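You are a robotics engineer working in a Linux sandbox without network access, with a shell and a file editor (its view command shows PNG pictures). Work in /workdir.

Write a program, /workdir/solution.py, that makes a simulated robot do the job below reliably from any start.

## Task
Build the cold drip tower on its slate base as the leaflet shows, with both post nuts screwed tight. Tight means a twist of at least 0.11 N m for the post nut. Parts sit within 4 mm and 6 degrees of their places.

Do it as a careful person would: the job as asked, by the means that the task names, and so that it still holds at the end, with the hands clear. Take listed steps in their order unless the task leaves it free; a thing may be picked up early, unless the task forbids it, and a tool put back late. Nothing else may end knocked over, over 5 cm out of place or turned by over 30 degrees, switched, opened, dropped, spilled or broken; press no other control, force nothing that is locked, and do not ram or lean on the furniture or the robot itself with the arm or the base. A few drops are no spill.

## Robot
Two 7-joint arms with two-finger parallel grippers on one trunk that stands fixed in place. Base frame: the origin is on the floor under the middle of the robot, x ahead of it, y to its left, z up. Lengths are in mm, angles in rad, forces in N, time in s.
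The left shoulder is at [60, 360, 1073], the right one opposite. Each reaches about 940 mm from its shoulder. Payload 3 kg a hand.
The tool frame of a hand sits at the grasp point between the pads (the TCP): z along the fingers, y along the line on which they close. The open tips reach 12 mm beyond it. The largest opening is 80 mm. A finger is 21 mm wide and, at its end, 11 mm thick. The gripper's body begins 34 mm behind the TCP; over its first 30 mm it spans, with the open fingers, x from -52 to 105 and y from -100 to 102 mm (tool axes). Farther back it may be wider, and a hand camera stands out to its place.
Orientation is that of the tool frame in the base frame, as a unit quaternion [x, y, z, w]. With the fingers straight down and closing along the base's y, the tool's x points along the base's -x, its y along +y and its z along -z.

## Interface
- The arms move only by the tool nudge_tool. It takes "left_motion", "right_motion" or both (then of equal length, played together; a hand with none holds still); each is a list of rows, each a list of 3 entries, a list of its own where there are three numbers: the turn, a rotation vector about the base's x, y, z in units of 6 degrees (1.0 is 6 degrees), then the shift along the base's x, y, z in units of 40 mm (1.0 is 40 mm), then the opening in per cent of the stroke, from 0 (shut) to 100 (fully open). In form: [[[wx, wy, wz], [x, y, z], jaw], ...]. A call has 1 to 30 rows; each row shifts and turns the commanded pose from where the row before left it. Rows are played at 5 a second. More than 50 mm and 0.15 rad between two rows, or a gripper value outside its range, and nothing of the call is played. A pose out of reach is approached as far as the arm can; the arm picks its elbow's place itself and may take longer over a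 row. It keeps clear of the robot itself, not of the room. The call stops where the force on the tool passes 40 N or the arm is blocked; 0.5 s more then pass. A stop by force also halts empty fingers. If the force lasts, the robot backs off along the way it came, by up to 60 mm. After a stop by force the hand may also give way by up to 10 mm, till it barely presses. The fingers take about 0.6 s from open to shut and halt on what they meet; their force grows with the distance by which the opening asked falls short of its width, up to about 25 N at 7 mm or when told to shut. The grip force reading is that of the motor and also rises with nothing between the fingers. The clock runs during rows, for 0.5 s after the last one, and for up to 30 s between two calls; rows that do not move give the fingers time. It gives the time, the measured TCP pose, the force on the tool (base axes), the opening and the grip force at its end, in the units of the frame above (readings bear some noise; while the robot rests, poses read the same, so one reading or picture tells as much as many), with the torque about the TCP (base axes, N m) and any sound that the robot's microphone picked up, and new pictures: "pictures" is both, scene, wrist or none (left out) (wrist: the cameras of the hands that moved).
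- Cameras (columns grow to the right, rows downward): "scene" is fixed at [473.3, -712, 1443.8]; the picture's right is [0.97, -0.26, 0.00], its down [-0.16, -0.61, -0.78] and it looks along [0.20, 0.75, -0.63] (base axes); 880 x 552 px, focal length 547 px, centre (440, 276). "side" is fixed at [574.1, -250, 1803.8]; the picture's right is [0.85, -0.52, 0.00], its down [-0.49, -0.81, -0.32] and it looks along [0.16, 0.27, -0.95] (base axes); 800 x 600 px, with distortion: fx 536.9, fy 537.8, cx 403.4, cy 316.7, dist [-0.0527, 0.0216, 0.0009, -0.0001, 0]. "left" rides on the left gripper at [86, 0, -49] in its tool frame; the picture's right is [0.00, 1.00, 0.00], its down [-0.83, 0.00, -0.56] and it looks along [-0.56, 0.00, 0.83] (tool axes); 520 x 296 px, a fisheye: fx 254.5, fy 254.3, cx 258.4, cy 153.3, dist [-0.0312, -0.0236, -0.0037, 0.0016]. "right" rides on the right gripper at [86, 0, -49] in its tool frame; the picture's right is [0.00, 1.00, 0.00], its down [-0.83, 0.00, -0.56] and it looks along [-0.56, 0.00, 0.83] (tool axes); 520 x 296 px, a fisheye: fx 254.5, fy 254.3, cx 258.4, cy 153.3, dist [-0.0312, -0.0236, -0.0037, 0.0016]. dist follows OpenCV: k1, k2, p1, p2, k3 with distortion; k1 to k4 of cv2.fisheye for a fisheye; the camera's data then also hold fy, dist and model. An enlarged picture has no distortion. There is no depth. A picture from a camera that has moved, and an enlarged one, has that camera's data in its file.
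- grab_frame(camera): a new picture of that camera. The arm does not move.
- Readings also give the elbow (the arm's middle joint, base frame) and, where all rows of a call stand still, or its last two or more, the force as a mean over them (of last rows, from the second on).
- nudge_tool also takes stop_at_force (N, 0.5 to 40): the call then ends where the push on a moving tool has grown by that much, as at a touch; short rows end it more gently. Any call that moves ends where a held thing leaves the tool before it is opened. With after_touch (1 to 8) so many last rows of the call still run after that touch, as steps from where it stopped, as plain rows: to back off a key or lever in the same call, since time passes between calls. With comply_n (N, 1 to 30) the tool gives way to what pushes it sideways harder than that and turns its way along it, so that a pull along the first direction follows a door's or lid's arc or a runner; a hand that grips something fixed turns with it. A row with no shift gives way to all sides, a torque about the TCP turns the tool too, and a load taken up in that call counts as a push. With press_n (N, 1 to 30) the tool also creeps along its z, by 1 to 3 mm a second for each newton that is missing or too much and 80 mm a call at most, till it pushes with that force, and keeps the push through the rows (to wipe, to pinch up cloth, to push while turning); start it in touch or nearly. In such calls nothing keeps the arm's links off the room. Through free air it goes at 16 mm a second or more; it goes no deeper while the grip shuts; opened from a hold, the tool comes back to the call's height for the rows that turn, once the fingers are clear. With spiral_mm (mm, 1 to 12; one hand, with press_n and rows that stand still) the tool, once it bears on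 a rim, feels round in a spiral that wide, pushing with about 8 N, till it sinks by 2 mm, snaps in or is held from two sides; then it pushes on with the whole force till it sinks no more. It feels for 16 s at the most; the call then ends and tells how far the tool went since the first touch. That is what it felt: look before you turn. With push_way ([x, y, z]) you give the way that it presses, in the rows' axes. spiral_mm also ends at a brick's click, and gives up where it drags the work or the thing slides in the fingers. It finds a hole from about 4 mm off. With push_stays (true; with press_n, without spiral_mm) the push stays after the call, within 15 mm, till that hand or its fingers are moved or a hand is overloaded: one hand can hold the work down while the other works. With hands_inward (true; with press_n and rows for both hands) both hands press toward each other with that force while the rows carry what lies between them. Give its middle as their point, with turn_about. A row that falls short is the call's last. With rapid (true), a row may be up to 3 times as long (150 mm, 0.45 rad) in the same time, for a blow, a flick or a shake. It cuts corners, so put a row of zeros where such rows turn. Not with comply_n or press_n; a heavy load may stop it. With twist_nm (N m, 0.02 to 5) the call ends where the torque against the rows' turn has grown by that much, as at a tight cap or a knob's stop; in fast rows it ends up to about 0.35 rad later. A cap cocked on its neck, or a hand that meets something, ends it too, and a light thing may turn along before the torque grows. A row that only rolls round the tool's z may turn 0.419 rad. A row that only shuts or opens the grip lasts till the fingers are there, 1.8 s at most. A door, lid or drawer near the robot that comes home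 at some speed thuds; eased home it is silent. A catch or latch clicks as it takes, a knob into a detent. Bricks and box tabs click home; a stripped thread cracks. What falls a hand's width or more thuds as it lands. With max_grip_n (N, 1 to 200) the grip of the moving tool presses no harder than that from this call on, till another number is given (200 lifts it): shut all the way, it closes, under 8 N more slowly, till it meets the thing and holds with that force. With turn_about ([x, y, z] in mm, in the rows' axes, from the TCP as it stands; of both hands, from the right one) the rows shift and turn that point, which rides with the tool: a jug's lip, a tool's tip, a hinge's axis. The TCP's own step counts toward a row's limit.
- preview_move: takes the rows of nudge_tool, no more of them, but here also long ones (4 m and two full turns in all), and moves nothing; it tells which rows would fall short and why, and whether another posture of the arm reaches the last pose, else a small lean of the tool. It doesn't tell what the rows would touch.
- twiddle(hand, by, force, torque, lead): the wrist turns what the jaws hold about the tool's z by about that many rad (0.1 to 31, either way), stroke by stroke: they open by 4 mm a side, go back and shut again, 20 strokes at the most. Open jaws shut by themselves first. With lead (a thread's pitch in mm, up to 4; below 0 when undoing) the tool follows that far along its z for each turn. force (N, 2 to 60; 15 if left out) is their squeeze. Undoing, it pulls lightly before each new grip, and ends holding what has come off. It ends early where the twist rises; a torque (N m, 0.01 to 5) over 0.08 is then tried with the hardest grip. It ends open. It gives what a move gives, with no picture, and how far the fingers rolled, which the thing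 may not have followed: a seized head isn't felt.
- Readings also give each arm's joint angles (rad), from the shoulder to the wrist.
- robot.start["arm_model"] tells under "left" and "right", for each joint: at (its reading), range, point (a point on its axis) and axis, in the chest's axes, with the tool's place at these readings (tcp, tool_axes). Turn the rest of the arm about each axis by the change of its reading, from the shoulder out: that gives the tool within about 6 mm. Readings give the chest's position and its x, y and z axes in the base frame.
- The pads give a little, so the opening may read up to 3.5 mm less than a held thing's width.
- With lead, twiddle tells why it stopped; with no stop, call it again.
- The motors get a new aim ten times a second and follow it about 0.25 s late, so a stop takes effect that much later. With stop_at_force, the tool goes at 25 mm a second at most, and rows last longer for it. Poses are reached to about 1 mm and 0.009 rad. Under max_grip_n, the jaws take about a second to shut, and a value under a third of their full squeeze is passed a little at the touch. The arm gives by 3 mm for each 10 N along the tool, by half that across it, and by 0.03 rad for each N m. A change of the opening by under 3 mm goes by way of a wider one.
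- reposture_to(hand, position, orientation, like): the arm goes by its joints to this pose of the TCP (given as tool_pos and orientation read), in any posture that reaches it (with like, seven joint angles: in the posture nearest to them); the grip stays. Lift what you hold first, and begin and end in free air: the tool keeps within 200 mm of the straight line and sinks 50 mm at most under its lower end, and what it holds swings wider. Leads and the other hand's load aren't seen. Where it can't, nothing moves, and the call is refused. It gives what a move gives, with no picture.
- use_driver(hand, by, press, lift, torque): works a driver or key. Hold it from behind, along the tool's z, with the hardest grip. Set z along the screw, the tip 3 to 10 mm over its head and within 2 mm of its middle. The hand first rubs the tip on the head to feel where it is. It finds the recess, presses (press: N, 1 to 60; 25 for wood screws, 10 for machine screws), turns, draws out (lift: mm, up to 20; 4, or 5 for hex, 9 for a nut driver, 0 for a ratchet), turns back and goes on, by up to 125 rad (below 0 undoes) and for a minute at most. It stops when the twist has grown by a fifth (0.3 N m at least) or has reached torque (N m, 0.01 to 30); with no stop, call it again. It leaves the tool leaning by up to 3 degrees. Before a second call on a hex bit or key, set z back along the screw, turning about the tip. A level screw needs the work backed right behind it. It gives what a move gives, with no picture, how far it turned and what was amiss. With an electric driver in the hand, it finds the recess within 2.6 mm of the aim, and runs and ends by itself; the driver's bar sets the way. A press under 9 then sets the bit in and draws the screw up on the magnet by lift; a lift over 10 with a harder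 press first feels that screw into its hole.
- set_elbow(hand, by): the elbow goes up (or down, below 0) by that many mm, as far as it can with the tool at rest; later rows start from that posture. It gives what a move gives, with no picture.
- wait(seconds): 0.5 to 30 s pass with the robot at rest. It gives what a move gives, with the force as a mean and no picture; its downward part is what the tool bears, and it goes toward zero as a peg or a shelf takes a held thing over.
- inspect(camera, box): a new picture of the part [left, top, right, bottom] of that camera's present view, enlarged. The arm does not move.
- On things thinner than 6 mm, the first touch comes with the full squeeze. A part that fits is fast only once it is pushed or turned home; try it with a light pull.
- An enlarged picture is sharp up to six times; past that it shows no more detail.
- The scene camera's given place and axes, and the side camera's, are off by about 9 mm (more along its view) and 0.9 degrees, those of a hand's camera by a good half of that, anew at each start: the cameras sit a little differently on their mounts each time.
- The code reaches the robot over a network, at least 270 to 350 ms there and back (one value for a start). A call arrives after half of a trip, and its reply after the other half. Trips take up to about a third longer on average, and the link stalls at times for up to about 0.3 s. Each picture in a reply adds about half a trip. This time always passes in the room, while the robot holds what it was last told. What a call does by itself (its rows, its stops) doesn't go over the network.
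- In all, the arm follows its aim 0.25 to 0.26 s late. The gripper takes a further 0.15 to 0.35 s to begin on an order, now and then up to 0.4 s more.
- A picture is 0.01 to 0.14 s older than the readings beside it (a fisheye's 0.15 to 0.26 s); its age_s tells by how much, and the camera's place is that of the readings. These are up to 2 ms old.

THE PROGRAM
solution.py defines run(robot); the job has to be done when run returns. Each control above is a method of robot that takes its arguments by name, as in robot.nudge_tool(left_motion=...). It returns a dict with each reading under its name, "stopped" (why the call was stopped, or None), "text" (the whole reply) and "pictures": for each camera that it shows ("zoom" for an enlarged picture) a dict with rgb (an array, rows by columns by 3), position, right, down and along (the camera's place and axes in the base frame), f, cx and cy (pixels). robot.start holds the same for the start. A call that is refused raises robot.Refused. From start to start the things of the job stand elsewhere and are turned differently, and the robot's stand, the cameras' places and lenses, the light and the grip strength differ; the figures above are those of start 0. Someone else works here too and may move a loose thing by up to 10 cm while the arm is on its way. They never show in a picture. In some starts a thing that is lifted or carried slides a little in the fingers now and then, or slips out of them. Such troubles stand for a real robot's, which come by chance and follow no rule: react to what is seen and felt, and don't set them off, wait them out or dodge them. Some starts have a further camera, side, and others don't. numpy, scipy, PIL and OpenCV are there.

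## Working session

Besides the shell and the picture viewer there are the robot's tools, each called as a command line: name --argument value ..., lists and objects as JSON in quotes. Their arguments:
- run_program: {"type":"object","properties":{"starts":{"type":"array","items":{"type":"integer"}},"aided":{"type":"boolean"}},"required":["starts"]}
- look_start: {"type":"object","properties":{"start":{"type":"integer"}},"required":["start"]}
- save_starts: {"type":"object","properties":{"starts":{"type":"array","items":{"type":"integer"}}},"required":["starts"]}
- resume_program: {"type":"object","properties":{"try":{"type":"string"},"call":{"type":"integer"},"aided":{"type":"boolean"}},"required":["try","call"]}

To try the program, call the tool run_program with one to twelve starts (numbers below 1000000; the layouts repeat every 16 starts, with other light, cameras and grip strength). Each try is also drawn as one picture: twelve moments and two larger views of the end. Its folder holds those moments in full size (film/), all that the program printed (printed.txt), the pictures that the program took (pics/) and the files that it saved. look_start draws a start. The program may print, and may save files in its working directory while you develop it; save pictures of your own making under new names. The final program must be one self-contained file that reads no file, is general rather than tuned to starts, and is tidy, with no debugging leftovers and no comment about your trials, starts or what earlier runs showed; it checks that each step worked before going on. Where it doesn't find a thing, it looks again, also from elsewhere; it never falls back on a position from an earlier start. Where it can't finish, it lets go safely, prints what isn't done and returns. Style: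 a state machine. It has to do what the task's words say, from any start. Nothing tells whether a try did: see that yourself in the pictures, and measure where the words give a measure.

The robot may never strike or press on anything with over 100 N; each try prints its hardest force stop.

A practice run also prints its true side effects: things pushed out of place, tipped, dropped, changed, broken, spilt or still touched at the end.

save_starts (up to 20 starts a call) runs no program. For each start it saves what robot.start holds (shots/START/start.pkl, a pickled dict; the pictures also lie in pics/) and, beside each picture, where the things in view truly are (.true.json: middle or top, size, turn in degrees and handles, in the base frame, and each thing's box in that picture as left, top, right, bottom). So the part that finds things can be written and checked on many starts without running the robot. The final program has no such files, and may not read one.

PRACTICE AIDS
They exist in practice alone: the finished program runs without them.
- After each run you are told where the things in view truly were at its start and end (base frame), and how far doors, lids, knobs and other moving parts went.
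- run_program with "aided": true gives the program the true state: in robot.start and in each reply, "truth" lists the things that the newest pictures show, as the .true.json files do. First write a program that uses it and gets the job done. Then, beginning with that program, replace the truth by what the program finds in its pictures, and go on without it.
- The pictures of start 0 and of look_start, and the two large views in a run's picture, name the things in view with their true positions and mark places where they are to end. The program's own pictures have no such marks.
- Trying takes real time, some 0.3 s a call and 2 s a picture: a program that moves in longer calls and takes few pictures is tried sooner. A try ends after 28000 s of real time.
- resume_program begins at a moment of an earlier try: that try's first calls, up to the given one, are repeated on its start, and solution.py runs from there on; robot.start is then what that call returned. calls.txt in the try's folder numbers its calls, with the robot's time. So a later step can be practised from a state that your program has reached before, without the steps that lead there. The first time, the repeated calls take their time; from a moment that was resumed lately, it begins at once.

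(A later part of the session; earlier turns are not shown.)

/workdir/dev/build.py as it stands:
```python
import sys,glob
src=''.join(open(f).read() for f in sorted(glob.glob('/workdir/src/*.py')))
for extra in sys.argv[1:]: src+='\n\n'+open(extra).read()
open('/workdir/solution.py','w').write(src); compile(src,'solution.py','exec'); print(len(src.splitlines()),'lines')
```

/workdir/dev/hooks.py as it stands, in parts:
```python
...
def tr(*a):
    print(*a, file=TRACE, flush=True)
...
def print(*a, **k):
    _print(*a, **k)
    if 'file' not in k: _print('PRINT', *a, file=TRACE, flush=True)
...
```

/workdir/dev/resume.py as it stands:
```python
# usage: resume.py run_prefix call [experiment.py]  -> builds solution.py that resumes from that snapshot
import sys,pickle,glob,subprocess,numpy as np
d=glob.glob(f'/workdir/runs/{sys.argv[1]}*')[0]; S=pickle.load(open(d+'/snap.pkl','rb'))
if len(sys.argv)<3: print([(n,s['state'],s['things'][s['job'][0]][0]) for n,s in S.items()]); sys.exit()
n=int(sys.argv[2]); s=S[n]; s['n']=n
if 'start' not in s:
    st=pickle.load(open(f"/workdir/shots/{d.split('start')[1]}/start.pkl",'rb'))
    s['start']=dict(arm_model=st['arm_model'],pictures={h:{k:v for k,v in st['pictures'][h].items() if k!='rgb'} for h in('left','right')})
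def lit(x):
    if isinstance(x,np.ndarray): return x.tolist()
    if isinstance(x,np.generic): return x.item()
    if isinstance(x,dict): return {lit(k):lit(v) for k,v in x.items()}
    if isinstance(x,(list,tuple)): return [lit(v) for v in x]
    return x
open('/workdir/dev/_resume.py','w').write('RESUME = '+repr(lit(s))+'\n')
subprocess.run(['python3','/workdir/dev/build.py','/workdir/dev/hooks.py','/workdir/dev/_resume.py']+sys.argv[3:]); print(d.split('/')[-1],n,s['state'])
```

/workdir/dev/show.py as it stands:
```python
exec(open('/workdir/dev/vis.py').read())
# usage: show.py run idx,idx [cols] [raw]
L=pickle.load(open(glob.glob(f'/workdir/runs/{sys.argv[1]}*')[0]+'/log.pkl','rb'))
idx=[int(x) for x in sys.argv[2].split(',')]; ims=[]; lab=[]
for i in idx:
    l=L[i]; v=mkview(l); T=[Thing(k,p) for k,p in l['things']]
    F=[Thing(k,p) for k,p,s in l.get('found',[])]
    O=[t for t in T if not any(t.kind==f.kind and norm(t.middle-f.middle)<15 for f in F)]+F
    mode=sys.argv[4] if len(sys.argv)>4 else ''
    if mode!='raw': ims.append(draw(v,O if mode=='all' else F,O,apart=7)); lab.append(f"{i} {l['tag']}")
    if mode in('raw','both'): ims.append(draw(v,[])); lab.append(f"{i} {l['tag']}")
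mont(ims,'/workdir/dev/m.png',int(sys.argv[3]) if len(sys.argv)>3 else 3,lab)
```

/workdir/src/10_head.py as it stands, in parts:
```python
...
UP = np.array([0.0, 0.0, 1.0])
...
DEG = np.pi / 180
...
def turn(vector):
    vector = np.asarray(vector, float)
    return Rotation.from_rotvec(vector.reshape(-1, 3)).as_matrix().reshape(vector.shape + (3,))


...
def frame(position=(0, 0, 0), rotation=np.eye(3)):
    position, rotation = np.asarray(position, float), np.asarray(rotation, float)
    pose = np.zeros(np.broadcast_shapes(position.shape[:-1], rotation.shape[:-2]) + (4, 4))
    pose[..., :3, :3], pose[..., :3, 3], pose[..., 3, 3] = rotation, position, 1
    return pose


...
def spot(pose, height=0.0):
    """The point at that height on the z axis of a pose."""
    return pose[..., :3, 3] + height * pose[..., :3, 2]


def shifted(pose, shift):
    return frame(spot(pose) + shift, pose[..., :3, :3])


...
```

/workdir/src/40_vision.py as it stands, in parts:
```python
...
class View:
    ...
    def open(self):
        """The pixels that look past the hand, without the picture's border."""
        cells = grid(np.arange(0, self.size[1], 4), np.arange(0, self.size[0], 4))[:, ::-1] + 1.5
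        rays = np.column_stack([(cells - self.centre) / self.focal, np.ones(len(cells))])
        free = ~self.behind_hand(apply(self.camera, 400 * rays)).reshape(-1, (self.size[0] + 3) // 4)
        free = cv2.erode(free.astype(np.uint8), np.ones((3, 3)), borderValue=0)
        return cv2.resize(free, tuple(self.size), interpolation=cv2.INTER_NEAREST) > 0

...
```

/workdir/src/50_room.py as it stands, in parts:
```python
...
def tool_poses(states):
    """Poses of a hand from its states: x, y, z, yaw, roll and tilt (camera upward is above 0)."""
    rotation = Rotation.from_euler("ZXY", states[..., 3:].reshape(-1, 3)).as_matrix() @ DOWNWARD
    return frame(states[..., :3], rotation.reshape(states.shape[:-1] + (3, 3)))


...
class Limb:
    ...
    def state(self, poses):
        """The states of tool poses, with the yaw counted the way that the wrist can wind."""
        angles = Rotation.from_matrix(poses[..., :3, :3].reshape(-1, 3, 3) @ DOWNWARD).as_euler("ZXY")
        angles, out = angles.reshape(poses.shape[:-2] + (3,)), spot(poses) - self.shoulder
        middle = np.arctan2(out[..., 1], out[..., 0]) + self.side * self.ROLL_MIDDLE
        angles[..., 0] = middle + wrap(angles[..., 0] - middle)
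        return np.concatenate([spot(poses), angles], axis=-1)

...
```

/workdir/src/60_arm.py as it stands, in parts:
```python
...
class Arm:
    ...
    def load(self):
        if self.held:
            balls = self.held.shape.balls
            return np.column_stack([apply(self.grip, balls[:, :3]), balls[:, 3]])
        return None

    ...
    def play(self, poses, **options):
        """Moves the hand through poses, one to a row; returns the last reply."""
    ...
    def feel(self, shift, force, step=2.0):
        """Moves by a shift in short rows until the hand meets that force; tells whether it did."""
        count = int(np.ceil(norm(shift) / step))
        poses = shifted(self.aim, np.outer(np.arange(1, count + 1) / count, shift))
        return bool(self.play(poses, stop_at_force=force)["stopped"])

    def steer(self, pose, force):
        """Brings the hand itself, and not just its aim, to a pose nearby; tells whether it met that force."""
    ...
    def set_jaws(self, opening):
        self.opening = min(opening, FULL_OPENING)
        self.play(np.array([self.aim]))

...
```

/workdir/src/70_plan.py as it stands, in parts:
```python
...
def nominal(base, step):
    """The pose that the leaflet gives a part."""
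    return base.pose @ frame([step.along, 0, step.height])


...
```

run_program --starts '[3,5,4,9]' --aided true

```text
start 3: the program ran to its end; ended at 640 s after 235 calls; force stops 0; side effects: tower high is still touched; picture: runs/015_start3/film.png
truly, at the start (base frame, mm): dark post middle [825.0, 335.0, 831.0], turned -90.0 degrees; pale post middle [745.0, 335.0, 819.0], turned -90.0 degrees; tower shelf middle [825.0, 135.0, 763.0], turned -90.0 degrees; dark post middle [825.0, -315.0, 831.0], turned -90.0 degrees; pale post middle [745.0, -315.0, 819.0], turned -90.0 degrees; tower shelf middle [825.0, -115.0, 763.0], turned -90.0 degrees; amber carafe middle [635.0, 187.0, 787.0], turned 169.0 degrees; carafe funnel middle [574.0, 362.0, 756.0], turned -73.0 degrees; brew glass middle [710.0, 175.0, 783.0], turned -90.0 degrees; coffee basket middle [674.0, 275.0, 772.0], turned -180.0 degrees; copper spreader middle [746.0, -234.0, 759.0], turned 81.0 degrees; blue water tank middle [897.0, -307.0, 793.0], turned 94.0 degrees; tank lid middle [564.0, -45.0, 757.0], turned 91.0 degrees; drip needle middle [605.0, -231.0, 799.0], turned -90.0 degrees; post nut middle [668.0, 375.0, 758.0], turned 110.0 degrees; post nut middle [537.0, -163.0, 758.0], turned 178.0 degrees
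truly, at the end (base frame, mm): dark post middle [665.0, 84.0, 837.0], turned -114.0 degrees; pale post middle [658.0, 89.0, 994.0], turned -90.0 degrees; tower shelf middle [825.0, 135.0, 763.0], turned -90.0 degrees; dark post middle [665.0, -64.0, 837.0], turned -66.0 degrees; pale post middle [745.0, -315.0, 819.0], turned -90.0 degrees; tower shelf middle [664.0, 11.0, 901.0], turned -90.0 degrees; amber carafe middle [664.0, 10.0, 817.0], turned 105.0 degrees; carafe funnel middle [664.0, 10.0, 857.0], turned -73.0 degrees; brew glass middle [664.0, 11.0, 921.0], turned -59.0 degrees; coffee basket middle [674.0, 275.0, 772.0], turned -180.0 degrees; copper spreader middle [746.0, -234.0, 759.0], turned 81.0 degrees; blue water tank middle [897.0, -307.0, 793.0], turned 94.0 degrees; tank lid middle [564.0, -45.0, 757.0], turned 91.0 degrees; drip needle middle [605.0, -231.0, 799.0], turned -90.0 degrees; post nut middle [668.0, 375.0, 758.0], turned 110.0 degrees; post nut middle [537.0, -163.0, 758.0], turned 178.0 degrees
insert: the pale post stays 15.9 mm over its seat
not done: pale post
not done: pale post
not done: basket
not done: spreader
not done: shelf
not done: nut
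not done: nut
not done: tank
not done: lid
not done: needle

start 5: the program ran to its end; ended at 841 s after 308 calls; force stops 0; side effects: tower shelf is still touched; picture: runs/015_start5/film.png
truly, at the start (base frame, mm): dark post middle [825.0, 285.0, 831.0], turned -90.0 degrees; pale post middle [745.0, 285.0, 819.0], turned -90.0 degrees; tower shelf middle [825.0, 85.0, 763.0], turned -90.0 degrees; dark post middle [825.0, -365.0, 831.0], turned -90.0 degrees; pale post middle [745.0, -365.0, 819.0], turned -90.0 degrees; tower shelf middle [825.0, -165.0, 763.0], turned -90.0 degrees; amber carafe middle [630.0, 178.0, 787.0], turned -60.0 degrees; carafe funnel middle [749.0, 197.0, 756.0], turned 81.0 degrees; brew glass middle [909.0, 272.0, 783.0], turned -131.0 degrees; coffee basket middle [539.0, -53.0, 772.0], turned -22.0 degrees; copper spreader middle [669.0, -385.0, 759.0], turned -123.0 degrees; blue water tank middle [742.0, -249.0, 793.0], turned -120.0 degrees; tank lid middle [591.0, -212.0, 757.0], turned 115.0 degrees; drip needle middle [605.0, -281.0, 799.0], turned -90.0 degrees; post nut middle [608.0, 268.0, 758.0], turned -55.0 degrees; post nut middle [831.0, -418.0, 758.0], turned 147.0 degrees
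truly, at the end (base frame, mm): dark post middle [665.0, 34.0, 837.0], turned -114.0 degrees; pale post middle [665.0, 34.0, 977.0], turned -91.0 degrees; tower shelf middle [664.0, -44.0, 1056.0], turned -90.0 degrees; dark post middle [665.0, -114.0, 837.0], turned -66.0 degrees; pale post middle [665.0, -114.0, 977.0], turned -89.0 degrees; tower shelf middle [665.0, -40.0, 901.0], turned -90.0 degrees; amber carafe middle [665.0, -40.0, 817.0], turned -64.0 degrees; carafe funnel middle [665.0, -39.0, 857.0], turned 89.0 degrees; brew glass middle [666.0, -39.0, 921.0], turned 168.0 degrees; coffee basket middle [666.0, -41.0, 942.0], turned 1.0 degrees; copper spreader middle [665.0, -41.0, 970.0], turned -163.0 degrees; blue water tank middle [742.0, -249.0, 793.0], turned -120.0 degrees; tank lid middle [591.0, -212.0, 757.0], turned 115.0 degrees; drip needle middle [605.0, -281.0, 799.0], turned -90.0 degrees; post nut middle [608.0, 268.0, 758.0], turned -55.0 degrees; post nut middle [831.0, -418.0, 758.0], turned 147.0 degrees
insert: the shelf stays 25.4 mm over its seat
not done: shelf
not done: nut
not done: nut
not done: tank
not done: lid
not done: needle

start 4: the program ran to its end; ended at 615 s after 231 calls; force stops 0; side effects: tower high is still touched; picture: runs/015_start4/film.png
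truly, at the start (base frame, mm): dark post middle [825.0, 335.0, 831.0], turned -90.0 degrees; pale post middle [745.0, 335.0, 819.0], turned -90.0 degrees; tower shelf middle [825.0, 135.0, 763.0], turned -90.0 degrees; dark post middle [825.0, -315.0, 831.0], turned -90.0 degrees; pale post middle [745.0, -315.0, 819.0], turned -90.0 degrees; tower shelf middle [825.0, -115.0, 763.0], turned -90.0 degrees; amber carafe middle [554.0, 60.0, 787.0], turned -94.0 degrees; carafe funnel middle [565.0, 304.0, 756.0], turned 64.0 degrees; brew glass middle [636.0, 172.0, 783.0], turned 66.0 degrees; coffee basket middle [831.0, 402.0, 769.0], turned 85.0 degrees; copper spreader middle [680.0, -274.0, 759.0], turned 2.0 degrees; blue water tank middle [574.0, -293.0, 793.0], turned 104.0 degrees; tank lid middle [558.0, -170.0, 757.0], turned -161.0 degrees; drip needle middle [605.0, -231.0, 799.0], turned -90.0 degrees; post nut middle [699.0, 239.0, 758.0], turned 62.0 degrees; post nut middle [703.0, -354.0, 758.0], turned -27.0 degrees
truly, at the end (base frame, mm): dark post middle [665.0, 84.0, 837.0], turned -113.0 degrees; pale post middle [662.0, 86.0, 994.0], turned -90.0 degrees; tower shelf middle [666.0, 10.0, 901.0], turned -90.0 degrees; dark post middle [665.0, -64.0, 837.0], turned -66.0 degrees; pale post middle [745.0, -315.0, 819.0], turned -90.0 degrees; tower shelf middle [825.0, -115.0, 763.0], turned -90.0 degrees; amber carafe middle [664.0, 10.0, 817.0], turned -120.0 degrees; carafe funnel middle [664.0, 10.0, 857.0], turned 64.0 degrees; brew glass middle [665.0, 10.0, 921.0], turned 66.0 degrees; coffee basket middle [831.0, 402.0, 769.0], turned 85.0 degrees; copper spreader middle [680.0, -274.0, 759.0], turned 2.0 degrees; blue water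 tank middle [574.0, -293.0, 793.0], turned 104.0 degrees; tank lid middle [558.0, -170.0, 757.0], turned -161.0 degrees; drip needle middle [605.0, -231.0, 799.0], turned -90.0 degrees; post nut middle [699.0, 239.0, 758.0], turned 62.0 degrees; post nut middle [703.0, -354.0, 758.0], turned -27.0 degrees
insert: the pale post stays 16.1 mm over its seat
not done: pale post
not done: pale post
not done: basket
not done: spreader
not done: shelf
not done: nut
not done: nut
not done: tank
not done: lid
not done: needle

start 9: the program ran to its end; ended at 1784 s after 501 calls; force stops 0; side effects: none; picture: runs/015_start9/film.png
truly, at the start (base frame, mm): dark post middle [825.0, 285.0, 831.0], turned -90.0 degrees; pale post middle [745.0, 285.0, 819.0], turned -90.0 degrees; tower shelf middle [825.0, 85.0, 763.0], turned -90.0 degrees; dark post middle [825.0, -365.0, 831.0], turned -90.0 degrees; pale post middle [745.0, -365.0, 819.0], turned -90.0 degrees; tower shelf middle [825.0, -165.0, 763.0], turned -90.0 degrees; amber carafe middle [572.0, 315.0, 787.0], turned -13.0 degrees; carafe funnel middle [683.0, 289.0, 756.0], turned 12.0 degrees; brew glass middle [710.0, 125.0, 783.0], turned -90.0 degrees; coffee basket middle [559.0, -8.0, 772.0], turned 111.0 degrees; copper spreader middle [661.0, -403.0, 759.0], turned -64.0 degrees; blue water tank middle [710.0, -205.0, 793.0], turned -90.0 degrees; tank lid middle [565.0, -360.0, 757.0], turned -131.0 degrees; drip needle middle [605.0, -281.0, 799.0], turned -90.0 degrees; post nut middle [815.0, 243.0, 758.0], turned 107.0 degrees; post nut middle [857.0, -285.0, 758.0], turned -90.0 degrees
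truly, at the end (base frame, mm): dark post middle [665.0, 34.0, 837.0], turned -103.0 degrees; pale post middle [664.0, 34.0, 977.0], turned 164.0 degrees; tower shelf middle [666.0, -41.0, 1029.0], turned -89.0 degrees; dark post middle [666.0, -114.0, 837.0], turned -78.0 degrees; pale post middle [666.0, -113.0, 977.0], turned 61.0 degrees; tower shelf middle [665.0, -40.0, 901.0], turned -90.0 degrees; amber carafe middle [666.0, -39.0, 817.0], turned -15.0 degrees; carafe funnel middle [666.0, -40.0, 857.0], turned 115.0 degrees; brew glass middle [665.0, -41.0, 921.0], turned -59.0 degrees; coffee basket middle [665.0, -42.0, 942.0], turned 123.0 degrees; copper spreader middle [666.0, -42.0, 970.0], turned -142.0 degrees; blue water tank middle [665.0, -41.0, 1059.0], turned -106.0 degrees; tank lid middle [665.0, -43.0, 1106.0], turned -163.0 degrees; drip needle middle [605.0, -281.0, 799.0], turned -90.0 degrees; post nut middle [664.0, 35.0, 1050.0], turned -23.0 degrees; post nut middle [666.0, -114.0, 1050.0], turned 163.0 degrees
orientation: [0.003, 1.0, -0.003, 0.003]
left_wrist_force: [-0.2, -0.3, 0.2]
left_mean force: [0.2, 0.06, 0.22]
left_moment: [0.03, -0.01, -0.03]
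left_finger_gap: 46.6
left_grip_force: 0.1
left_joint angles: [-0.785, -0.646, 0.4, 2.609, 0.267, 1.148, -0.576]
left_elbow: [-12.3, 247.6, 1372.8]
right_tool_pos: [665.7, -114.1, 1058.1]
right_orientation: [0.606, 0.795, -0.004, -0.003]
right_wrist_force: [0.1, 0.2, 0.0]
right_mean force: [-0.01, 0.13, 0.37]
right_moment: [0.0, 0.02, -0.02]
right_finger_gap: 40.8
right_grip_force: 0.1
right_joint angles: [0.407, 0.339, -0.024, 1.642, 0.01, 1.171, 1.681]
right_elbow: [231.3, -292.9, 1343.7]
chest position: [0.0, 0.1, 1072.9]
chest axes: [[1.0, 0.0, 0.0], [0.0, 1.0, 0.0], [0.0, 0.0, 1.0]]
fingers rolled: 15.708
strokes: 6
clock: 1422.6
left_tool_pos: [400.9, 480.3, 1080.8]
left_orientation: [0.003, 1.0, -0.003, 0.003]
left_wrist_force: [0.1, -0.7, 0.2]
left_mean force: [-0.44, 0.23, -0.24]
left_moment: [0.0, 0.01, -0.01]
left_finger_gap: 46.6
left_grip_force: 0.0
left_joint angles: [-0.784, -0.646, 0.398, 2.609, 0.265, 1.148, -0.574]
left_elbow: [-12.3, 247.6, 1372.8]
right_tool_pos: [666.3, -113.4, 1057.8]
right_orientation: [0.607, 0.795, 0.0, 0.002]
right_wrist_force: [-0.5, -0.1, 0.3]
right_mean force: [0.11, 0.03, 0.37]
right_moment: [0.02, 0.0, -0.01]
right_finger_gap: 40.8
right_grip_force: 0.0
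right_joint angles: [0.41, 0.333, -0.026, 1.655, 0.005, 1.15, 1.686]
right_elbow: [225.1, -291.9, 1345.8]
chest position: [0.0, 0.1, 1072.9]
chest axes: [[1.0, 0.0, 0.0], [0.0, 1.0, 0.0], [0.0, 0.0, 1.0]]
fingers rolled: 15.708
strokes: 6
clock: 1486.7
left_tool_pos: [400.8, 480.3, 1080.8]
left_orientation: [0.003, 1.0, -0.003, 0.003]
left_wrist_force: [0.2, -0.1, 0.6]
left_mean force: [-0.02, 0.1, 0.01]
left_moment: [-0.02, 0.01, 0.02]
left_finger_gap: 46.6
left_grip_force: 0.0
left_joint angles: [-0.78, -0.646, 0.396, 2.611, 0.265, 1.148, -0.572]
left_elbow: [-12.3, 247.6, 1372.8]
right_tool_pos: [664.5, -112.7, 1058.2]
right_orientation: [0.61, 0.792, -0.006, 0.002]
right_wrist_force: [-0.5, 0.1, 0.2]
right_mean force: [-0.09, -0.07, 0.0]
right_moment: [0.0, -0.02, -0.03]
right_finger_gap: 40.8
right_grip_force: 0.0
right_joint angles: [0.414, 0.335, -0.028, 1.648, 0.0, 1.166, 1.702]
right_elbow: [227.2, -288.9, 1345.0]
chest position: [0.0, 0.1, 1072.9]
chest axes: [[1.0, 0.0, 0.0], [0.0, 1.0, 0.0], [0.0, 0.0, 1.0]]
fingers rolled: 15.708
strokes: 6
seek: the right arm was held up: it fell short
not done: needle
```

```bash
cd /workdir; cat > dev/tr.sh <<'EOF'
#!/bin/bash
# usage: tr.sh run from_regex nlines [width]
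awk -v p="$2" -v n="$3" '!f && $0~p {f=1} f && n-- >0' /workdir/runs/$1*/trace.txt | grep -v "not done" | sed -e "s/nudge_tool //; s/'stop_at_force': //; s/(left hand)//; s/(right hand)//; s/  */ /g; s/share=/s/; s/credit=/c/; s/stopped in row/STOP/" | cut -c1-${4:-150}
EOF
chmod +x dev/tr.sh; grep -v "^left_\|^right_\|^chest\|^clock" runs/015_start9/trace.txt | grep -n "approach\|^insert\|^release\|PRINT\|twiddle\|^seek\|^screw\|END\|fingers rolled" | cut -c1-330
```

```text
18:approach nut #72 t=214.5 cpu=93 right cost=8 step=None from=[ 857.  -284.5  758.5] tilt=-12
38:insert nut #90 t=289.3 cpu=95 short=4.48 tool=[-30.1  -0.  -11.8]
40:release nut #91 t=291.4 cpu=95 short=0.58 tool=[-30.1  -0.  -11.8]
44:approach carafe #94 t=295.2 cpu=99 left cost=4 step=0 from=[572.  315.9 787.5] tilt=0
66:insert carafe #112 t=342.9 cpu=103 short=10.04 tool=[-46.2  -0.1  -0.3]
68:release carafe #113 t=345.8 cpu=103 short=0.04 tool=[-46.2  -0.1  -0.4]
72:approach dark post #116 t=349.7 cpu=107 left cost=4 step=1 from=[825.  286.  831.5] tilt=0
94:insert dark post #131 t=386.2 cpu=110 short=27.17 tool=[-62.   -0.2   0.3]
96:release dark post #132 t=391.2 cpu=110 short=-2.33 tool=[-62.   -0.2   0.3]
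100:approach dark post #135 t=395.0 cpu=114 right cost=4 step=2 from=[ 825.5 -364.7  831.5] tilt=0
122:insert dark post #151 t=438.1 cpu=117 short=27.15 tool=[74.4  0.2  1. ]
124:release dark post #152 t=443.2 cpu=117 short=-1.05 tool=[74.4  0.2  1. ]
128:approach funnel #155 t=447.3 cpu=120 left cost=9 step=3 from=[682.4 289.9 757. ] tilt=0
152:insert funnel #175 t=496.5 cpu=123 short=11.29 tool=[-45.6  -0.4  -0.5]
154:release funnel #176 t=499.3 cpu=123 short=0.39 tool=[-45.5  -0.4  -0.5]
160:approach shelf #179 t=503.1 cpu=126 right cost=11 step=4 from=[ 824.8 -164.4  763.5] tilt=0
185:insert shelf #196 t=546.8 cpu=128 short=26.44 tool=[90.1  0.5  0.3]
187:release shelf #197 t=551.8 cpu=128 short=-1.65 tool=[90.2  0.4  0.1]
191:approach glass #200 t=555.7 cpu=132 left cost=4 step=5 from=[709.6 125.8 783.5] tilt=-0
209:    #214 nudge_tool {} p=[669.2, -9.6, 996.5] F=[-0.8, 0.0, -0.4] M=[0.05, 0.0, 0.02] gap=49.2 left hand out of reach, approached as far as the arm can: row 20 (row 20: joint 1 at its end (1 is at the shoulder); short by 10.0 mm and 0.0 rad) | Q [2.857, -1.269, -1.6, 1.353, -1.267, 1.606, 0.267] ypr=[-45.9  -0.2  -0.1]
220:insert glass #220 t=624.3 cpu=134 short=23.90 tool=[-45.7  -0.3   0.1]
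222:release glass #221 t=629.5 cpu=134 short=-1.80 tool=[-45.7  -0.2   0.2]
226:approach pale post #224 t=633.3 cpu=138 left cost=3 step=6 from=[744.6 285.9 819.5] tilt=-0
248:insert pale post #239 t=667.6 cpu=141 short=17.21 tool=[-45.8   0.4  -1. ]
250:release pale post #240 t=671.4 cpu=141 short=-2.39 tool=[-45.8   0.4  -1. ]
254:approach pale post #243 t=675.3 cpu=144 right cost=3 step=7 from=[ 745.2 -364.7  819.5] tilt=0
276:insert pale post #259 t=716.2 cpu=147 short=17.06 tool=[42.5 -0.1  0.9]
278:release pale post #260 t=720.0 cpu=147 short=-2.55 tool=[42.5 -0.3  0.7]
282:approach basket #263 t=723.7 cpu=150 right cost=6 step=8 from=[558.7  -7.3 772.5] tilt=0
304:insert basket #278 t=758.8 cpu=153 short=43.07 tool=[41.9  0.2  0.2]
307:release basket #280 t=767.2 cpu=153 short=-1.93 tool=[41.9  0.2  0.2]
311:approach spreader #283 t=771.3 cpu=155 right cost=11 step=9 from=[ 661.  -402.6  759.5] tilt=-12
333:insert spreader #300 t=810.8 cpu=158 short=10.70 tool=[ 50.2   0.1 -12.1]
335:release spreader #301 t=813.7 cpu=158 short=-1.71 tool=[ 50.2  -0.  -12.3]
339:approach shelf #304 t=817.6 cpu=160 left cost=12 step=10 from=[824.7  85.8 763.5] tilt=-22
363:insert shelf #321 t=862.7 cpu=163 short=26.34 tool=[-89.7   0.3 -22.4]
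365:release shelf #322 t=867.8 cpu=163 short=-3.46 tool=[-89.7   0.3 -22.4]
369:approach nut #325 t=871.6 cpu=165 left cost=13 step=11 from=[814.7 244.  758.5] tilt=0
393:insert nut #341 t=907.7 cpu=168 short=16.66 tool=[-38.5  -0.3   1.3]
395:screw nut #342 t=910.9 cpu=168 short=3.77 tool=[-38.5  -0.4   1.2]
396:    #343 twiddle {'hand': 'left', 'by': 31, 'lead': 1.25, 'torque': 0.2, 'force': 15} p=[661.2, 36.7, 1060.3] F=[-0.5, -0.3, 0.4] M=[0.0, -0.03, -0.01] gap=39.5 fingers rolled: 18.85 | strokes: 7
397:PRINT clock: 975.9
398:fingers rolled: 18.85
400:    #344 twiddle {'hand': 'left', 'by': 31, 'lead': 1.25, 'torque': 0.2, 'force': 15} p=[660.9, 35.4, 1061.0] F=[-0.3, 0.7, 0.2] M=[-0.03, 0.02, 0.0] gap=40.7 fingers rolled: 15.882 | strokes: 6 | Q [-0.014, 0.518, 0.656, 1.48, -0.332, 1.264, -3.33] ypr=[130.1  -0.3  -0.7]
401:PRINT clock: 1039.9
402:fingers rolled: 15.882
404:    #345 twiddle {'hand': 'left', 'by': 31, 'lead': 1.25, 'torque': 0.2, 'force': 15} p=[660.2, 36.1, 1061.4] F=[-0.3, 0.0, -1.2] M=[-0.02, -0.02, 0.02] gap=40.7 fingers rolled: 15.708 | strokes: 6 | Q [-0.035, 0.513, 0.675, 1.499, -0.34, 1.246, -3.323] ypr=[130.2  -0.6  -0.1]
405:PRINT clock: 1103.7
406:fingers rolled: 15.708
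408:    #346 twiddle {'hand': 'left', 'by': 31, 'lead': 1.25, 'torque': 0.2, 'force': 15} p=[658.6, 35.6, 1060.2] F=[0.0, -0.3, -0.1] M=[0.01, 0.02, 0.03] gap=40.7 fingers rolled: 15.708 | strokes: 6 | Q [-0.045, 0.501, 0.682, 1.525, -0.342, 1.218, -3.325] ypr=[130.   -1.    0.7]
409:PRINT clock: 1167.2
410:fingers rolled: 15.708
412:release nut #346 t=1167.2 cpu=168 short=5.28 tool=[-230.    -1.     0.7]
418:approach nut #350 t=1171.0 cpu=168 right cost=13 step=12 from=[595.7 160.6 758.5] tilt=-0
440:insert nut #370 t=1223.1 cpu=172 short=16.29 tool=[146.   -0.    0.5]
442:screw nut #371 t=1226.3 cpu=172 short=4.39 tool=[146.   -0.1   0.2]
443:    #372 twiddle {'hand': 'right', 'by': 31, 'lead': 1.25, 'torque': 0.2, 'force': 15} p=[665.3, -113.9, 1058.4] F=[-1.4, 0.0, -0.1] M=[0.0, -0.04, 0.01] gap=40.8 fingers rolled: 19.548 | strokes: 7
444:PRINT clock: 1292.7
445:fingers rolled: 19.548
447:    #373 twiddle {'hand': 'right', 'by': 31, 'lead': 1.25, 'torque': 0.2, 'force': 15} p=[665.7, -114.1, 1058.1] F=[0.1, 0.2, 0.0] M=[0.0, 0.02, -0.02] gap=40.8 fingers rolled: 15.708 | strokes: 6
448:PRINT clock: 1358.4
449:fingers rolled: 15.708
451:    #374 twiddle {'hand': 'right', 'by': 31, 'lead': 1.25, 'torque': 0.2, 'force': 15} p=[666.3, -113.4, 1057.8] F=[-0.5, -0.1, 0.3] M=[0.02, 0.0, -0.01] gap=40.8 fingers rolled: 15.708 | strokes: 6
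452:PRINT clock: 1422.6
453:fingers rolled: 15.708
455:    #375 twiddle {'hand': 'right', 'by': 31, 'lead': 1.25, 'torque': 0.2, 'force': 15} p=[664.5, -112.7, 1058.2] F=[-0.5, 0.1, 0.2] M=[0.0, -0.02, -0.03] gap=40.8 fingers rolled: 15.708 | strokes: 6
456:PRINT clock: 1486.7
457:fingers rolled: 15.708
459:release nut #375 t=1486.7 cpu=172 short=3.80 tool=[-75.2  -0.4  -0.6]
463:approach tank #378 t=1490.6 cpu=173 right cost=7 step=13 from=[ 709.8 -204.6  793.5] tilt=-32
485:insert tank #395 t=1532.5 cpu=177 short=23.82 tool=[ 74.4   0.4 -32.2]
487:release tank #396 t=1537.2 cpu=177 short=-3.58 tool=[ 74.3   0.3 -32.3]
491:approach lid #399 t=1541.1 cpu=178 right cost=8 step=14 from=[ 565.1 -359.4  757.5] tilt=-12
513:insert lid #415 t=1577.1 cpu=180 short=11.43 tool=[ 73.9  -0.2 -11.9]
515:release lid #416 t=1580.2 cpu=180 short=-3.87 tool=[ 73.9   0.  -11.6]
519:approach needle #419 t=1583.9 cpu=181 right cost=7 step=15 from=[ 604.5 -279.7  799.5] tilt=-12
521:seek needle #421 t=1590.0 cpu=181
526:approach needle #425 t=1598.9 cpu=183 right cost=7 step=15 from=[ 604.4 -279.6  799.5] tilt=-12
528:seek needle #427 t=1605.3 cpu=183
532:approach needle #432 t=1614.9 cpu=184 right cost=7 step=15 from=[ 604.4 -279.8  799.5] tilt=-12
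534:seek needle #434 t=1620.7 cpu=185
538:approach needle #438 t=1629.8 cpu=186 right cost=7 step=15 from=[ 604.4 -279.5  799.5] tilt=-12
540:seek needle #440 t=1635.8 cpu=186
544:approach needle #444 t=1644.9 cpu=188 right cost=7 step=15 from=[ 604.5 -279.4  799.5] tilt=-12
546:seek needle #446 t=1650.7 cpu=188
550:approach needle #450 t=1660.0 cpu=190 right cost=7 step=15 from=[ 604.5 -279.7  799.5] tilt=-12
552:seek needle #453 t=1666.0 cpu=190
556:approach needle #458 t=1676.2 cpu=192 right cost=7 step=15 from=[ 604.5 -279.6  799.5] tilt=-12
558:seek needle #461 t=1682.5 cpu=192
562:approach needle #465 t=1692.0 cpu=194 right cost=7 step=15 from=[ 604.1 -279.4  799.5] tilt=-12
564:seek needle #468 t=1698.2 cpu=194
568:approach needle #472 t=1708.2 cpu=195 right cost=7 step=15 from=[ 604.1 -279.5  799.5] tilt=-12
570:seek needle #474 t=1714.0 cpu=195
574:approach needle #478 t=1723.3 cpu=197 right cost=7 step=15 from=[ 604.1 -279.7  799.5] tilt=-12
576:seek needle #480 t=1729.2 cpu=197
580:approach needle #484 t=1738.4 cpu=198 right cost=7 step=15 from=[ 603.9 -279.5  799.5] tilt=-12
582:seek needle #486 t=1744.4 cpu=198
586:approach needle #490 t=1753.5 cpu=199 right cost=7 step=15 from=[ 604.5 -279.6  799.5] tilt=-12
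588:seek needle #492 t=1759.6 cpu=200
592:approach needle #496 t=1768.7 cpu=201 right cost=7 step=15 from=[ 604.3 -279.7  799.5] tilt=-12
594:seek needle #498 t=1774.7 cpu=201
595:PRINT seek: the right arm was held up: it fell short
597:PRINT not done: needle
598:END 501 1784.1 201.673283985
```

```bash
cd /workdir && dev/tr.sh 015_start3 "^approach pale" 70 170
```

```text
approach pale post #208 t=589.5 cpu=141 left cost=3 step=6 from=[744.7 334.6 819.3] tilt=0
 v80 pale post s0.75 c0.69 d=[-0.1 0.1 -0.2] at=[744.7 334.7 748.1] lean=[-0.1 0.1]
grasp pale post #211 t=600.1 cpu=141
 #212 {6} p=[743.3, 338.2, 868.9] F=[-0.9, 0.6, 0.2] M=[-0.02, -0.03, 0.01] gap=42.5 
 v81 pale post s0.71 c0.66 d=[ 0.3 -0.2 -0.3] at=[744.9 334.5 747.8] lean=[-0.1 0.1]
 #214 {6} p=[744.8, 335.0, 860.0] F=[0.4, 0.7, 0.3] M=[0.0, -0.02, 0.05] gap=42.5 
 v82 pale post s0.90 c0.84 d=[ 1. -0.7 -2. ] at=[745.2 334. 745.9] lean=[-0.1 -0.1]
 v82 pale post s0.67 c0.63 d=[ 0.5 -0.2 0. ] at=[744.7 334.5 747.9] lean=[-0.8 0.8]
lift pale post #216 t=607.7 cpu=141
 #217 {15} p=[744.0, 336.5, 894.6] F=[-0.1, 0.4, -0.7] M=[0.0, 0.02, -0.01] gap=20.7 
 v83 pale post s0.95 c0.89 d=[ 0.6 -0.6 -2. ] at=[744.8 334.8 781. ] lean=[-0.2 0. ]
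 v83 pale post s0.77 c0.73 d=[ 0.1 -0.2 0. ] at=[744.4 335.2 783. ] lean=[-0.9 0.9]
carry pale post #218 t=610.8 cpu=142
align pale post #219 t=617.4 cpu=142
 v84 pale post s0.93 c0.89 d=[ 0.2 -0.4 -1.9] at=[662.5 84.8 946.9] lean=[ 0.6 -0.4]
 v84 pale post s0.79 c0.76 d=[-0.1 0. 0. ] at=[662.2 85.2 948.8] lean=[-0.1 0.4]
 v84 dark post s0.66 c0.51 d=[-1.3 -0.1 0. ] at=[662.3 85.4 755.3] lean=[0. 0.]
 #221 {6} p=[664.6, 84.3, 1045.8] F=[0.0, 0.6, -0.2] M=[-0.04, -0.02, 0.0] gap=20.7 
 v85 pale post s0.95 c0.90 d=[ 0.3 -0.3 -1.8] at=[663.5 85.1 931.9] lean=[ 0.6 -0.9]
 v85 pale post s0.78 c0.74 d=[-0.1 0.1 0. ] at=[663.2 85.5 933.8] lean=[-0.1 -0.1]
 v85 dark post s0.63 c0.48 d=[-1.1 1. 0. ] at=[661.2 86.3 755.3] lean=[0. 0.]
 #223 {6} p=[663.1, 86.5, 1037.9] F=[0.7, 0.6, -0.1] M=[-0.02, 0.0, 0.01] gap=20.7 
insert pale post #223 t=623.2 cpu=143 short=17.72 tool=[-45.8 0.1 1. ]
 #224 {5} p=[663.6, 86.0, 1032.2] F=[0.7, -0.3, 1.2] M=[-0.01, -0.03, -0.03] gap=20.7 STOP 8 : FORCE
 v86 pale post s0.95 c0.90 d=[ 0.3 -0.4 -1.8] at=[662.3 86.4 917.9] lean=[ 0.6 -0.9]
 v86 pale post s0.60 c0.57 d=[-0.4 0.4 -0. ] at=[661.6 87.2 921.2] lean=[-0.6 0.4]
 v86 dark post s0.67 c0.52 d=[-2. 0. 0.] at=[659.2 86.4 755.3] lean=[0. 0.]
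 #226 {10} p=[662.3, 85.6, 1034.5] F=[0.5, -0.8, 0.5] M=[0.0, 0.01, 0.0] gap=20.7 
 #227 {6} p=[662.8, 84.6, 1033.9] F=[-0.3, 0.0, -1.0] M=[0.01, 0.0, 0.01] gap=20.7 
 #228 {5} p=[663.1, 84.2, 1032.3] F=[-0.2, -0.8, 0.9] M=[0.03, -0.01, -0.02] gap=20.7 STOP 5 : FORCE
 v87 pale post s0.95 c0.90 d=[ 0.7 -0.8 -3.4] at=[660.4 85.8 918.1] lean=[ 1.4 -1.3]
 v87 pale post s0.67 c0.64 d=[ 0. -0.1 0. ] at=[659.7 86.5 921.3] lean=[ 0.3 -0. ]
 v87 dark post s0.61 c0.44 d=[-0.9 2. 0. ] at=[658.3 88.3 755.3] lean=[0. 0.]
 #230 {10} p=[661.7, 85.2, 1035.1] F=[0.8, -0.3, 0.2] M=[0.0, 0.03, 0.0] gap=20.7 
 #231 {6} p=[661.2, 87.5, 1034.7] F=[-0.2, -0.1, 0.1] M=[-0.03, 0.0, -0.02] gap=20.7 
 #232 {5} p=[660.7, 85.9, 1032.2] F=[0.2, -0.1, -0.3] M=[0.01, 0.0, 0.03] gap=20.7 STOP 6 : FORCE
 v88 pale post s0.93 c0.89 d=[ 0.6 -0.7 -3.1] at=[658.1 87.4 918.3] lean=[ 1.4 -1.3]
 v88 pale post s0.71 c0.68 d=[-0. -0. 0.] at=[657.4 88.1 921.3] lean=[ 0.4 -0. ]
 v88 dark post s0.68 c0.52 d=[-1. 1. 0.] at=[657.3 89.3 755.3] lean=[0. 0.]
 #234 {10} p=[660.0, 86.0, 1035.0] F=[-0.8, -0.1, -0.2] M=[0.01, 0.03, 0.0] gap=20.7 
 #235 {6} p=[658.9, 87.9, 1035.2] F=[0.5, 0.9, -0.4] M=[-0.03, 0.01, 0.02] gap=20.7 
PRINT insert: the pale post stays 15.9 mm over its seat
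recover pale post #235 t=640.2 cpu=145
END 235 640.2 144.801307813
```

```bash
cd /workdir
python3 - <<'EOF'
import pickle
L=pickle.load(open('/workdir/runs/015_start9/log.pkl','rb'))
print([(i,l['tag']) for i,l in enumerate(L) if 'nut' in l['tag'] or 'needle' in l['tag']][:32])
EOF
dev/tr.sh 015_start9 "^align nut #33" 8;  dev/tr.sh 015_start9 "^approach needle" 6; grep "Q \[" runs/015_start*/trace.txt | cut -c6-22,34-90 >/dev/null; grep -h "Q \[" runs/015_start9/trace.txt | sed -e 's/F=.*| Q/Q/; s/F=.* Q/Q/; s/nudge_tool//' | cut -c1-150 | head -24
```

```text
[(31, 'approach nut'), (32, 'grasp nut'), (33, 'grasp nut'), (34, 'lift nut'), (35, 'align nut'), (36, 'align nut'), (37, 'verify nut'), (115, 'approach nut'), (116, 'grasp nut'), (117, 'grasp nut'), (118, 'lift nut'), (119, 'align nut'), (120, 'align nut'), (121, 'verify nut'), (122, 'approach nut'), (123, 'grasp nut'), (124, 'grasp nut'), (125, 'lift nut'), (126, 'align nut'), (127, 'align nut'), (128, 'verify nut'), (143, 'approach needle'), (144, 'seek needle'), (145, 'seek needle'), (146, 'approach needle'), (147, 'seek needle'), (148, 'seek needle'), (149, 'approach needle'), (150, 'seek needle'), (151, 'seek needle'), (152, 'approach needle'), (153, 'seek needle')]
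align nut #337 t=902.1 cpu=167
 v119 nut s0.74 c0.64 d=[ 0.8 -0.6 -0.9] at=[ 664.1 35.7 1073.1] lean=[ 0.4 -0.5]
 v119 nut s0.60 c0.52 d=[ 0. 0. -0.] at=[ 663.3 36.3 1074. ] lean=[ 0. -0.2]
 v119 pale post s0.72 c0.39 d=[-1.7 0. 0. ] at=[663. 35.9 908.5] lean=[0. 0.]
 #339 {6} p=[662.0, 35.6, 1079.1] F=[-0.2, 0.7, -0.1] M=[0.0, -0.02, 0.0] gap=24.9 Q [0.998, 0.524, -0.665, 1.426, 0.326, 1.325, -0.349] ypr=[-37.9 -0
 v120 nut s0.76 c0.67 d=[ 0.7 -0.5 -0.8] at=[ 663.8 34.7 1061.8] lean=[ 0.4 -0.1]
 v120 nut s0.60 c0.52 d=[-0. 0. -0.] at=[ 663.1 35.3 1062.6] lean=[0.1 0.1]
 v120 pale post s0.70 c0.25 d=[-0.3 -0. 0. ] at=[662.7 35.9 908.5] lean=[0. 0.]
approach needle #419 t=1583.9 cpu=181 right cost=7 step=15 from=[ 604.5 -279.7 799.5] tilt=-12
 v143 needle s0.56 c0.29 d=[ 0.4 -2. 0. ] at=[ 604.9 -281.7 748.5] lean=[-0.1 -0. ]
seek needle #421 t=1590.0 cpu=181
 search needle in its stand up=True n=4083 v144..145 1s [([604, -280, 800], 0.86), ([696, -224, 799], 0.28), ([720, -221, 799], 0.23), ([591, -294, 80
 search needle up=True n=4083 v144..145 1s [([604, -280, 800], 0.86), ([696, -224, 799], 0.28), ([720, -221, 799], 0.23), ([591, -294, 800], 0.2)]
 search ring up=True n=4083 v144..145 1s [([710, -203, 759], 0.79), ([701, -222, 759], 0.17), ([605, -279, 759], 0.12)]
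    #170  {} p=[645.8, -8.5, 967.7] Q [1.105, 0.656, -0.691, 1.553, 0.461, 1.103, -0.499] ypr=[-46.1  -0.5   0. ]
    #171  {} p=[662.9, -39.9, 900.5] Q [1.044, 0.838, -0.625, 1.415, 0.531, 1.063, -0.489] ypr=[-46.1  -0.5   0. ]
    #173  {'stop_at_force': 6} p=[664.9, -38.7, 888.3] Q [1.031, 0.853, -0.611, 1.415, 0.543, 1.04, -0.492] ypr=[-45.5  -0.8  -0.2]
    #175  {'stop_at_force': 6} p=[664.4, -39.5, 880.7] Q [1.051, 0.871, -0.634, 1.422, 0.567, 1.025, -0.504] ypr=[-45.6  -0.4  -0.5]
    #176  {'stop_at_force': 5} p=[664.5, -39.8, 869.8] Q [1.044, 0.887, -0.621, 1.422, 0.572, 1.009, -0.506] ypr=[-45.5  -0.4  -0.5]
    #177  {} p=[664.4, -39.9, 869.8] Q [1.044, 0.887, -0.621, 1.422, 0.572, 1.009, -0.506] ypr=[-45.6  -0.3  -0.5]
    #178  {} p=[665.3, -38.5, 930.0] Q [1.051, 0.799, -0.646, 1.408, 0.515, 1.096, -0.478] ypr=[-45.6  -0.3  -0.5]
    #180  {} p=[399.4, 480.9, 1077.5] Q [0.632, -0.901, -0.827, 2.578, -0.632, 1.33, 0.209] ypr=[-0.2 -0.2  0.2]
    #202  {} p=[708.7, 126.3, 864.6] Q [2.747, -0.981, -2.18, 1.576, -0.888, 1.075, -0.55] ypr=[-78.   -0.1   0.1]
    #203  {} p=[399.8, 480.4, 1078.6] Q [0.646, -0.918, -0.833, 2.578, -0.649, 1.337, 0.229] ypr=[ 0.1 -0.  -0.2]
    #204  {} p=[708.2, 126.3, 864.4] Q [2.742, -0.984, -2.171, 1.58, -0.904, 1.077, -0.539] ypr=[-77.9   0.2   0.1]
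    #206  {} p=[709.6, 125.8, 855.7] Q [2.751, -1.0, -2.182, 1.571, -0.913, 1.068, -0.538] ypr=[-77.9   0.2   0.3]
    #207  {'stop_at_force': 6} p=[709.3, 126.1, 810.9] Q [2.747, -1.108, -2.175, 1.55, -1.023, 1.051, -0.497] ypr=[-77.9   0.2   0.3]
    #209  {'stop_at_force': 6} p=[710.6, 124.7, 806.0] Q [2.756, -1.124, -2.178, 1.532, -1.021, 1.056, -0.504] ypr=[-77.9  -0.3   0.4]
    #210  {} p=[710.6, 124.7, 806.1] Q [2.756, -1.124, -2.178, 1.532, -1.021, 1.056, -0.504] ypr=[-77.9  -0.3   0.4]
    #212  {'stop_at_force': 15} p=[710.9, 125.7, 851.3] Q [2.723, -1.063, -2.121, 1.552, -0.983, 1.115, -0.517] ypr=[-77.9  -0.2   0.3]
    #214  {} p=[669.2, -9.6, 996.5] Q [2.857, -1.269, -1.6, 1.353, -1.267, 1.606, 0.267] ypr=[-45.9  -0.2  -0.1]
    #215  {} p=[400.1, 480.6, 1077.2] Q [1.08, -1.424, -0.988, 2.517, -1.005, 1.772, 0.557] ypr=[-0.1  0.1 -0.1]
    #336  {} p=[661.8, 36.9, 1095.4] Q [0.997, 0.52, -0.672, 1.389, 0.316, 1.368, -0.36] ypr=[-38.8  -0.1   1.6]
    #337  {} p=[662.0, 36.5, 1090.2] Q [0.998, 0.524, -0.67, 1.398, 0.318, 1.356, -0.36] ypr=[-38.8  -0.1   1.4]
    #339  {'stop_at_force': 6} p=[662.0, 35.6, 1079.1] Q [0.998, 0.524, -0.665, 1.426, 0.326, 1.325, -0.349] ypr=[-37.9  -0.4   1.1]
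    #341  {'stop_at_force': 6} p=[661.4, 35.8, 1071.6] Q [0.998, 0.525, -0.66, 1.442, 0.325, 1.309, -0.358] ypr=[-38.5  -0.3   1.3]
    #342  {'stop_at_force': 5} p=[662.0, 35.6, 1058.7] Q [0.997, 0.532, -0.651, 1.463, 0.328, 1.279, -0.361] ypr=[-38.5  -0.4   1.2]
    #344 twiddle {'hand': 'left', 'by': 31, 'lead': 1.25, 'torque': 0.2, 'force': 15} p=[660.9, 35.4, 1061.0] Q [-0.014, 0.518, 0.656, 1.48, -0.332, 1
```

```bash
cd /workdir && python3 dev/show.py 015_start9 120,121,143 3 both
```

```text
(no output)
```

View /workdir/dev/m.png

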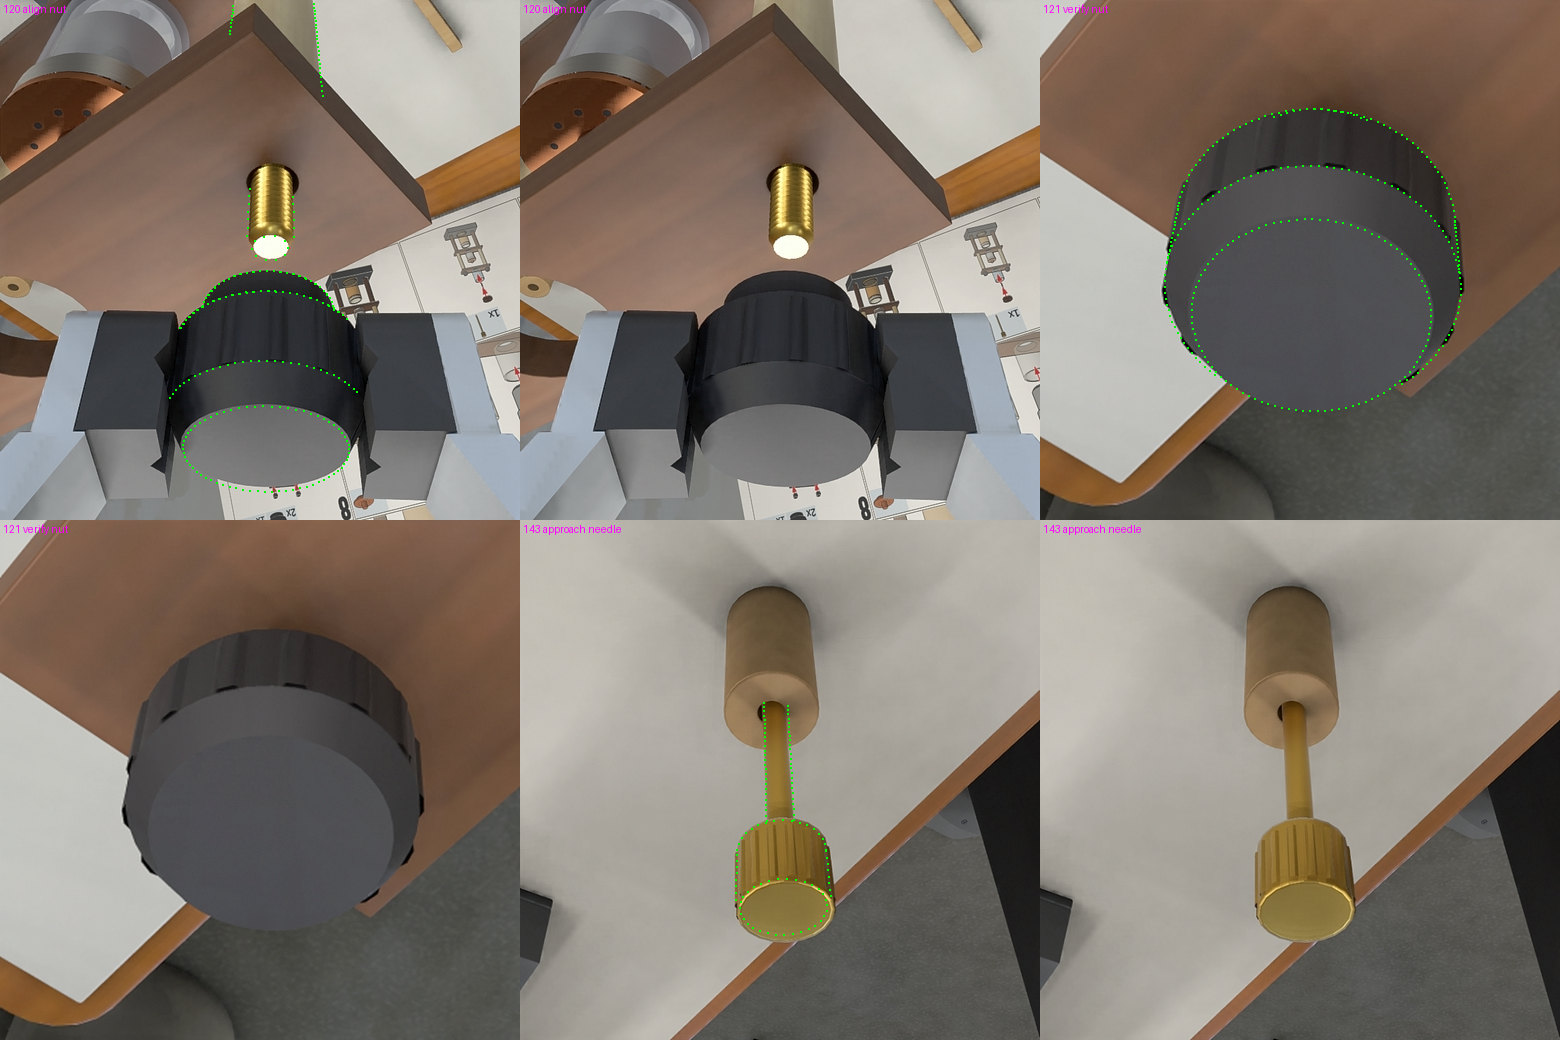

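```bash
cd /workdir && cat > dev/x3.py <<'EOF'
def EXPERIMENT(b):
    a=b.job.arm; TAG['tag']='exp'
    def T(l):
        b.robot.grab_frame(camera='left')
        tr(l,'z',round(spot(a.tool)[2],1),[(t['name'][:6],t['centre'],t['yaw'],t['tilt']) for t in TAG['truth'] if t['name'] in('post nut','pale post','dark post') and abs(t['centre'][1]-34)<10])
    def roll(ang,step=.15,**k):
        n=int(np.ceil(abs(ang)/step)); return a.play(frame(spot(a.aim),a.aim[:3,:3]@turn(np.outer(np.arange(1,n+1)/n*ang,UP))),**k)
    T('start')
    a.held=None; a.set_jaws(36); T('open')
    a.steer(tool_poses(np.array([664.5,34.7,1056.5,70*DEG*0+a.limb.state(a.aim)[3],0,0])),20)
    roll(-2,.3); a.set_jaws(0); T('shut')
    roll(1); T('free 1')
    roll(1); T('free 1')
    roll(1,press_n=4); T('press4')
    roll(1,press_n=10); T('press10')
    a.set_jaws(36); T('open'); a.steer(shifted(a.aim,(1056.5-spot(a.tool)[2])*UP),20); roll(-4,.3); a.set_jaws(0); T('shut')
    roll(1,press_n=10); T('press10')
    roll(1,press_n=20); T('press20')
    roll(1,press_n=28); T('press28')
    roll(1); T('free')
    a.feel(5*UP,8,step=.5); T('pull')
EOF
python3 dev/resume.py 015_start9 342 dev/x3.py
```

```text
1757 lines
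015_start9 342 screw
```

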